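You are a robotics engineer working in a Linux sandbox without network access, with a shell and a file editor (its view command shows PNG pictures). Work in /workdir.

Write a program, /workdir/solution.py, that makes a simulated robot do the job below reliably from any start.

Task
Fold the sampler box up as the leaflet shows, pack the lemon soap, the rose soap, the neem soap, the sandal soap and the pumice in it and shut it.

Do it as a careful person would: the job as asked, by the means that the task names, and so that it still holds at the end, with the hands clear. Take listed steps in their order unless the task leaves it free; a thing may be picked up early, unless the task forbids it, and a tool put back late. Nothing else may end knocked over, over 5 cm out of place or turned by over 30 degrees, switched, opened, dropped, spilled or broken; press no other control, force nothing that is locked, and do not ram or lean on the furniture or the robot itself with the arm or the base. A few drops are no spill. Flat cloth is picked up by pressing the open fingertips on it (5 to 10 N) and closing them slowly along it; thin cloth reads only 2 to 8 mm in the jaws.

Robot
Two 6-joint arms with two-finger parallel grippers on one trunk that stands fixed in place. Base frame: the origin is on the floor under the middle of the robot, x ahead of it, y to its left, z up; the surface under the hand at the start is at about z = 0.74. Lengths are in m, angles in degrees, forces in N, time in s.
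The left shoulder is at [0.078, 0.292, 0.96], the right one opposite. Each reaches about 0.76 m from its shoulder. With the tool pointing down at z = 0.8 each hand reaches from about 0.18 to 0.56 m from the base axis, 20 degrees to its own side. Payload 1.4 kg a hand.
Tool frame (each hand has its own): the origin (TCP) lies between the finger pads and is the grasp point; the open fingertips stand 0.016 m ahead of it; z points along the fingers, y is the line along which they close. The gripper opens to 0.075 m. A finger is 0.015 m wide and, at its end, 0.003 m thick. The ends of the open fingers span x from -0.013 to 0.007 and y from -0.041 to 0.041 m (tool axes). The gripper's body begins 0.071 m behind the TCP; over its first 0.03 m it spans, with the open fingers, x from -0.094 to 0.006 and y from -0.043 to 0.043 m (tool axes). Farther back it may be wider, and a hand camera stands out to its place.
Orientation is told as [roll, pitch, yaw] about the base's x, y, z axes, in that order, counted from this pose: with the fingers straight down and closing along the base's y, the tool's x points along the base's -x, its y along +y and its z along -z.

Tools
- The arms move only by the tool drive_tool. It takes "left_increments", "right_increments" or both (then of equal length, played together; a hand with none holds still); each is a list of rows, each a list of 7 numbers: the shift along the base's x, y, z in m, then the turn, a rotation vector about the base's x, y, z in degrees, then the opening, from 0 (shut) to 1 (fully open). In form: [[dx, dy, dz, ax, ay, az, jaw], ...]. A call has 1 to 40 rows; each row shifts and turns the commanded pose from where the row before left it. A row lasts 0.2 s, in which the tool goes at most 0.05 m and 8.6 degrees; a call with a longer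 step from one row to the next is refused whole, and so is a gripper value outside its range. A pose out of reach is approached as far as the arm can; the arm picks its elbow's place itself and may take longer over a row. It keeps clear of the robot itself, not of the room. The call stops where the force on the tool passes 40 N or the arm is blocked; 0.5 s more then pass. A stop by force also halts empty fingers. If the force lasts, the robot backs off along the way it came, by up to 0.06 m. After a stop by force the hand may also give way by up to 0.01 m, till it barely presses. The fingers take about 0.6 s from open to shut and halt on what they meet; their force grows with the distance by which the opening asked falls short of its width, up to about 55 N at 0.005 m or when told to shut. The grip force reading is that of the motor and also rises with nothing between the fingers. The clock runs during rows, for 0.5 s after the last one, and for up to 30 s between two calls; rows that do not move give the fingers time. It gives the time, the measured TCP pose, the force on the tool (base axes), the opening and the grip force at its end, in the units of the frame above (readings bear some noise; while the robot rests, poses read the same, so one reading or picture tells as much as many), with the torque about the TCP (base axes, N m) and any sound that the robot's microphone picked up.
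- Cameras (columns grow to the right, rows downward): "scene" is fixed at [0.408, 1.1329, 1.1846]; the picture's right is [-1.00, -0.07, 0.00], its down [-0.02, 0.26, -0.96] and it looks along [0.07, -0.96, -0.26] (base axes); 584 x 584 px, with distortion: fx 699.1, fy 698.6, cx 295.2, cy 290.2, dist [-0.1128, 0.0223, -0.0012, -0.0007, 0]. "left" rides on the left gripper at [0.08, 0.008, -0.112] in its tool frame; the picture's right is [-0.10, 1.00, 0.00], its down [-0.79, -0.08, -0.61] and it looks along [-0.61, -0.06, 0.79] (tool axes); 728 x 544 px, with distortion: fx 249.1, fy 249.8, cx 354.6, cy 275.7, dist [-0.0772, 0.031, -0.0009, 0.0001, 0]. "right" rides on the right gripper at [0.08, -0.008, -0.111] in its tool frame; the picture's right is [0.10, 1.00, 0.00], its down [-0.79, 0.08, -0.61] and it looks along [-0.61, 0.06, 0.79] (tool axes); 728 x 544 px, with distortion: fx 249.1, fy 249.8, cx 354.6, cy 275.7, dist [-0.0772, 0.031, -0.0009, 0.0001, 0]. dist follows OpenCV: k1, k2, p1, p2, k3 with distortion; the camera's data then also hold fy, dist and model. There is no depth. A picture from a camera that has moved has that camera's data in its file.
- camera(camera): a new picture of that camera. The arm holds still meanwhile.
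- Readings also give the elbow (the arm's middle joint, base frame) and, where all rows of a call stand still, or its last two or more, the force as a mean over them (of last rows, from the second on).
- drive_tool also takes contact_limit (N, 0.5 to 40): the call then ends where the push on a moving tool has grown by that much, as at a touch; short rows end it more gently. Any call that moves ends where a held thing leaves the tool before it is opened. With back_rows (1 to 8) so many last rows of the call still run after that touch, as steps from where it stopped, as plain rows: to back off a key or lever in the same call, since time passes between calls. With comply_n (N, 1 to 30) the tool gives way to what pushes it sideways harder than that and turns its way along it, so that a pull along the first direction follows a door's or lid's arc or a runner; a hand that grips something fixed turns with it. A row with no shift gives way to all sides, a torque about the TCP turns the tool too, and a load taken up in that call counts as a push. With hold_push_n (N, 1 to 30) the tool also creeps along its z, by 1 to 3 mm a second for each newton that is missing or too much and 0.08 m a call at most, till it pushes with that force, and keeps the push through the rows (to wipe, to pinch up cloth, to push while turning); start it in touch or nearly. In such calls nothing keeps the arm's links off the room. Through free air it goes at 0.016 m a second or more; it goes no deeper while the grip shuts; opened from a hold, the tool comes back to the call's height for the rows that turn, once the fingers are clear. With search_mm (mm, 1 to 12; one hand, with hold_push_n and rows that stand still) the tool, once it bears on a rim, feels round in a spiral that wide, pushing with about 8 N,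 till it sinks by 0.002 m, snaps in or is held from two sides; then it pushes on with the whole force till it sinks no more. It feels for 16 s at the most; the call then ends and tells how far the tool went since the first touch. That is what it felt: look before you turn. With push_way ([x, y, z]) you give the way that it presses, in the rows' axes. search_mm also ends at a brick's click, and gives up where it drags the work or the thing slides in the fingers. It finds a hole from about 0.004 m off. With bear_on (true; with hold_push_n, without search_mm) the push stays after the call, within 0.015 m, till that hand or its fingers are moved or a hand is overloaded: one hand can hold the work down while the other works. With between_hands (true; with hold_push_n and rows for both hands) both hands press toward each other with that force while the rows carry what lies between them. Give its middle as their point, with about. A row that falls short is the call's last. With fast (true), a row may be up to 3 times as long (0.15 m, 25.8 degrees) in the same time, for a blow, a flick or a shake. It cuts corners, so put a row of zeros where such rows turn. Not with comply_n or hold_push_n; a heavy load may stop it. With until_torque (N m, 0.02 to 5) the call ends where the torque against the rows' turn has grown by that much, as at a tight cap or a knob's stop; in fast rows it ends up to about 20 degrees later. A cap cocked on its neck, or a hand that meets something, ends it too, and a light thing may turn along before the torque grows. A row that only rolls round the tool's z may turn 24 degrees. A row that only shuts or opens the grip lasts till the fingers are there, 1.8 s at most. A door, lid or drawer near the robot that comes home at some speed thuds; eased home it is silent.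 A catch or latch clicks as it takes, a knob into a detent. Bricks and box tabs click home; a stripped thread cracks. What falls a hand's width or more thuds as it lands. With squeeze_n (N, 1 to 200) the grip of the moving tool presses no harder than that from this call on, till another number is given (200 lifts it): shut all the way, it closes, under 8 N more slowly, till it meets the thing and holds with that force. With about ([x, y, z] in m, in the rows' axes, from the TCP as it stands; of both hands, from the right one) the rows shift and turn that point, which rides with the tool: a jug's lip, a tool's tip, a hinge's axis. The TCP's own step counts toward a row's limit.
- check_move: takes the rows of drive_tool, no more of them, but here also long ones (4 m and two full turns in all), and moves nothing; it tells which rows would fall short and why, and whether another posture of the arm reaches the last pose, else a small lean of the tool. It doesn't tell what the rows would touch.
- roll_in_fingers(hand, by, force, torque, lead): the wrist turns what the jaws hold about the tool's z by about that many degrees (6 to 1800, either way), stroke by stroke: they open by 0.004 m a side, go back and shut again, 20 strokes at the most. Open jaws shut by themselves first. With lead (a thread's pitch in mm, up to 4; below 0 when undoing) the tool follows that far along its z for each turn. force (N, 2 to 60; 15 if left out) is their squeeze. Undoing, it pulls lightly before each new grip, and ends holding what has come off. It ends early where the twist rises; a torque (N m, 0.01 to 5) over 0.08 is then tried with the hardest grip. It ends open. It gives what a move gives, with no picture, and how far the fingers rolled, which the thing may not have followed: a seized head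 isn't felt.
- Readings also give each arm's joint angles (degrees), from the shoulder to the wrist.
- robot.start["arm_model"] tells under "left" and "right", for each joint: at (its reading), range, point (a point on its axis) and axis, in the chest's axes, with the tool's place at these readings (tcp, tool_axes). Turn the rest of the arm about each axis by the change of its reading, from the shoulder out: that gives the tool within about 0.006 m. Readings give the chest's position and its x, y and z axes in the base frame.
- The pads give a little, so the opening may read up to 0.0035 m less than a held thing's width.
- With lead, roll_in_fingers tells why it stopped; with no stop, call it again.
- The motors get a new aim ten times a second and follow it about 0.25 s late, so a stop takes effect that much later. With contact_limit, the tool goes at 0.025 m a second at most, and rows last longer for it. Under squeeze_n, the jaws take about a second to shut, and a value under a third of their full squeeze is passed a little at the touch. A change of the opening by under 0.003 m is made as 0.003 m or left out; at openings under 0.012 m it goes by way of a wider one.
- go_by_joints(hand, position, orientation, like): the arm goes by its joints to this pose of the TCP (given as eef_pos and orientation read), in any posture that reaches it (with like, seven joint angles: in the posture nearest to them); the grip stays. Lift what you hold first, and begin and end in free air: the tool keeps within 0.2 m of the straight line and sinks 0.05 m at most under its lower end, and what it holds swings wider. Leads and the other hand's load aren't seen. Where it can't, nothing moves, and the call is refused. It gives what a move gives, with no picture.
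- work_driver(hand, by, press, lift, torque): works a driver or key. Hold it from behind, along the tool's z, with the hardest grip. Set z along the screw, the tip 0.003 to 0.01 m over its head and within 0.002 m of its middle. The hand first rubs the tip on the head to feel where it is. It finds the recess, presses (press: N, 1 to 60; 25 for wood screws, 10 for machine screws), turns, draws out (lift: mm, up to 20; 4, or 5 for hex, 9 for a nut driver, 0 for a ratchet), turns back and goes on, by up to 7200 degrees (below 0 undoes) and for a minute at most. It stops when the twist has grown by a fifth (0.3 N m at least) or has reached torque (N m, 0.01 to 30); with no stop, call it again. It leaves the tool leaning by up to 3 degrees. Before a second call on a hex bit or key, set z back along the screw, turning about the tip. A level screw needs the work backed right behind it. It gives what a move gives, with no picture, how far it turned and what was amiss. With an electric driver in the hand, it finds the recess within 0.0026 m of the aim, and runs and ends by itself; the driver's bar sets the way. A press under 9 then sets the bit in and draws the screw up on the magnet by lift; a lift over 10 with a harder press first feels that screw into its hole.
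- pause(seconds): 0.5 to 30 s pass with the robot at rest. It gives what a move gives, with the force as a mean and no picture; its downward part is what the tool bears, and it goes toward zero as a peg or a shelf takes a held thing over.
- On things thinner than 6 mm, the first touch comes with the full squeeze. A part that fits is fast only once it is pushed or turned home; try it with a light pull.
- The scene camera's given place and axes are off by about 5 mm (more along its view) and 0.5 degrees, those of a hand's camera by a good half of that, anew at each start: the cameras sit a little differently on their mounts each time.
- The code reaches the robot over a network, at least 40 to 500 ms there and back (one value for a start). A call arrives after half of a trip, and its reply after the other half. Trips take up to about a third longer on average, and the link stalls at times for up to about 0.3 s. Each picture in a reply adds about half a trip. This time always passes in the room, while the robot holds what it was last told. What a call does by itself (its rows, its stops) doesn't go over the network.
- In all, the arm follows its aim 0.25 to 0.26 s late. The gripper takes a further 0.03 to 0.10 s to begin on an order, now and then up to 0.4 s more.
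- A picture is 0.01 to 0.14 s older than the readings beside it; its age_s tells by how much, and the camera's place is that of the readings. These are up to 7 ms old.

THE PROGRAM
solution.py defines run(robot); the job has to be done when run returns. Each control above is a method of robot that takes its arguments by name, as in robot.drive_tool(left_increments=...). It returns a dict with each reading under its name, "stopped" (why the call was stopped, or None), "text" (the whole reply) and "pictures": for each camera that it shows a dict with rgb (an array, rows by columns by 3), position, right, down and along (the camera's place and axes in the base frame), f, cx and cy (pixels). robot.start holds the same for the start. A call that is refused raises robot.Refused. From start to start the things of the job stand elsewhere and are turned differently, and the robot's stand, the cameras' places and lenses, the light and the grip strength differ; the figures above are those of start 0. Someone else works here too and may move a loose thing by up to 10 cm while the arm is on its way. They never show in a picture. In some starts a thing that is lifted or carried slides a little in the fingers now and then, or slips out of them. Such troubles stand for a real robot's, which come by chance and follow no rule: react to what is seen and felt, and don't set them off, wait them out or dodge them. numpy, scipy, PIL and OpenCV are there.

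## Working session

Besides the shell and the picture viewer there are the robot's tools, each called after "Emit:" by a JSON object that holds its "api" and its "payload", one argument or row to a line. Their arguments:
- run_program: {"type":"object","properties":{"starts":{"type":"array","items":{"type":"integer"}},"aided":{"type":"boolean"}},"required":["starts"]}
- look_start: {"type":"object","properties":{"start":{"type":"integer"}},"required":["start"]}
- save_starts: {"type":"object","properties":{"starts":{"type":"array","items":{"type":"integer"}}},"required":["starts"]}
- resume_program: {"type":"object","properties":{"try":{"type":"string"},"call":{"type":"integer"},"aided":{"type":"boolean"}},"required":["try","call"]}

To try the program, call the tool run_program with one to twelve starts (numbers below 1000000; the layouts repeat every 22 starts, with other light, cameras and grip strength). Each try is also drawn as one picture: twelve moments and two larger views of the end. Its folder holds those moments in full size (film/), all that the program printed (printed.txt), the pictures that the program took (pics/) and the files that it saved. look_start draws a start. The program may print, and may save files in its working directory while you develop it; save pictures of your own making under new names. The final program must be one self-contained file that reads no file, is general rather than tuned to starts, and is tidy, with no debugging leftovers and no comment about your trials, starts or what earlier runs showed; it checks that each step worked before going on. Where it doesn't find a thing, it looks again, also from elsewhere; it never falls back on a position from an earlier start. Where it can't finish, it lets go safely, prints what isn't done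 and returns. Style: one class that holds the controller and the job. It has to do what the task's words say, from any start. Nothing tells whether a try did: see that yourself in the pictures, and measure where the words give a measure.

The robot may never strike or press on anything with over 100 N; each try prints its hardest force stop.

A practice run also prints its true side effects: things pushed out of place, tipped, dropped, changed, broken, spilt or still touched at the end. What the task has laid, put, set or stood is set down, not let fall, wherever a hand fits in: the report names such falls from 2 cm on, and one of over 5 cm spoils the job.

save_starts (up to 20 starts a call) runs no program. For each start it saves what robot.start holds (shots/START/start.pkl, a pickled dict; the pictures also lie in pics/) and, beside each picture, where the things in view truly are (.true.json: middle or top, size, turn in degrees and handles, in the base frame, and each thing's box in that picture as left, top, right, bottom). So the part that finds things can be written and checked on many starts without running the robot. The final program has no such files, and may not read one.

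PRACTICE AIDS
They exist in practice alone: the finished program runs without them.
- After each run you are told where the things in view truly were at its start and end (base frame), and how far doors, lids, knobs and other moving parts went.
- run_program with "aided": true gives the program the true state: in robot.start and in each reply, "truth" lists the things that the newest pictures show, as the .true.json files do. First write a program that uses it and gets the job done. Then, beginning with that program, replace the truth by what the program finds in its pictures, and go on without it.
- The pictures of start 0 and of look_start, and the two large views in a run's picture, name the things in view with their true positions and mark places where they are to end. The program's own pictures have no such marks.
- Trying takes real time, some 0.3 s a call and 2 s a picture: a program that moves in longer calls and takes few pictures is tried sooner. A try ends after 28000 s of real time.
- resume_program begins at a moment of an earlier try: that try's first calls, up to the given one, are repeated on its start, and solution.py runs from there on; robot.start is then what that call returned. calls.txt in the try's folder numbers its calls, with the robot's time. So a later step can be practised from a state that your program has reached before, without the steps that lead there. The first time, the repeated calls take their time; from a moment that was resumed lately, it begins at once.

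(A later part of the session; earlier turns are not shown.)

```bash
cd /workdir && for d in runs/135_start* runs/136_start*; do echo "== $d"; cat $d/printed.txt | cut -c1-200; done; ls runs/136_start217; python3 -m py_compile solution.py && echo compiles
```

```text
== runs/135_start202
== runs/135_start203
Trouble while trying to pack the soaps and the pumice: stopped in row 1 (left hand): the held thing left the tool; the commanded pose is now the measured one
== runs/135_start204
== runs/135_start205
== runs/135_start206
== runs/135_start207
== runs/135_start208
== runs/135_start209
== runs/135_start210
== runs/135_start211
Trouble while trying to pack the soaps and the pumice: stopped in row 9 (left hand): the held thing left the tool; the commanded pose is now the measured one
== runs/135_start212
== runs/135_start213
== runs/136_start214
Trouble while trying to pack the soaps and the pumice: the fingers missed the pumice
== runs/136_start215
Trouble while trying to pack the soaps and the pumice: stopped in row 1 (right hand): the held thing left the tool; the commanded pose is now the measured one
== runs/136_start216
Trouble while trying to pack the soaps and the pumice: stopped in row 1 (left hand): the held thing left the tool; the commanded pose is now the measured one
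Trouble while trying to pack the soaps and the pumice: stopped in row 1 (left hand): the held thing left the tool; the commanded pose is now the measured one
== runs/136_start217
Trouble while trying to pack the soaps and the pumice: stopped in row 4 (right hand): the held thing left the tool; the commanded pose is now the measured one
Trouble while trying to pack the soaps and the pumice: stopped in row 2 (right hand): the held thing left the tool; the commanded pose is now the measured one
== runs/136_start218
== runs/136_start219
== runs/136_start220
== runs/136_start221
== runs/136_start222
== runs/136_start223
Trouble while trying to shut the lid: the lid has slipped from the finger
calls.txt
film
film.png
pics
printed.txt
solution.py
compiles
```

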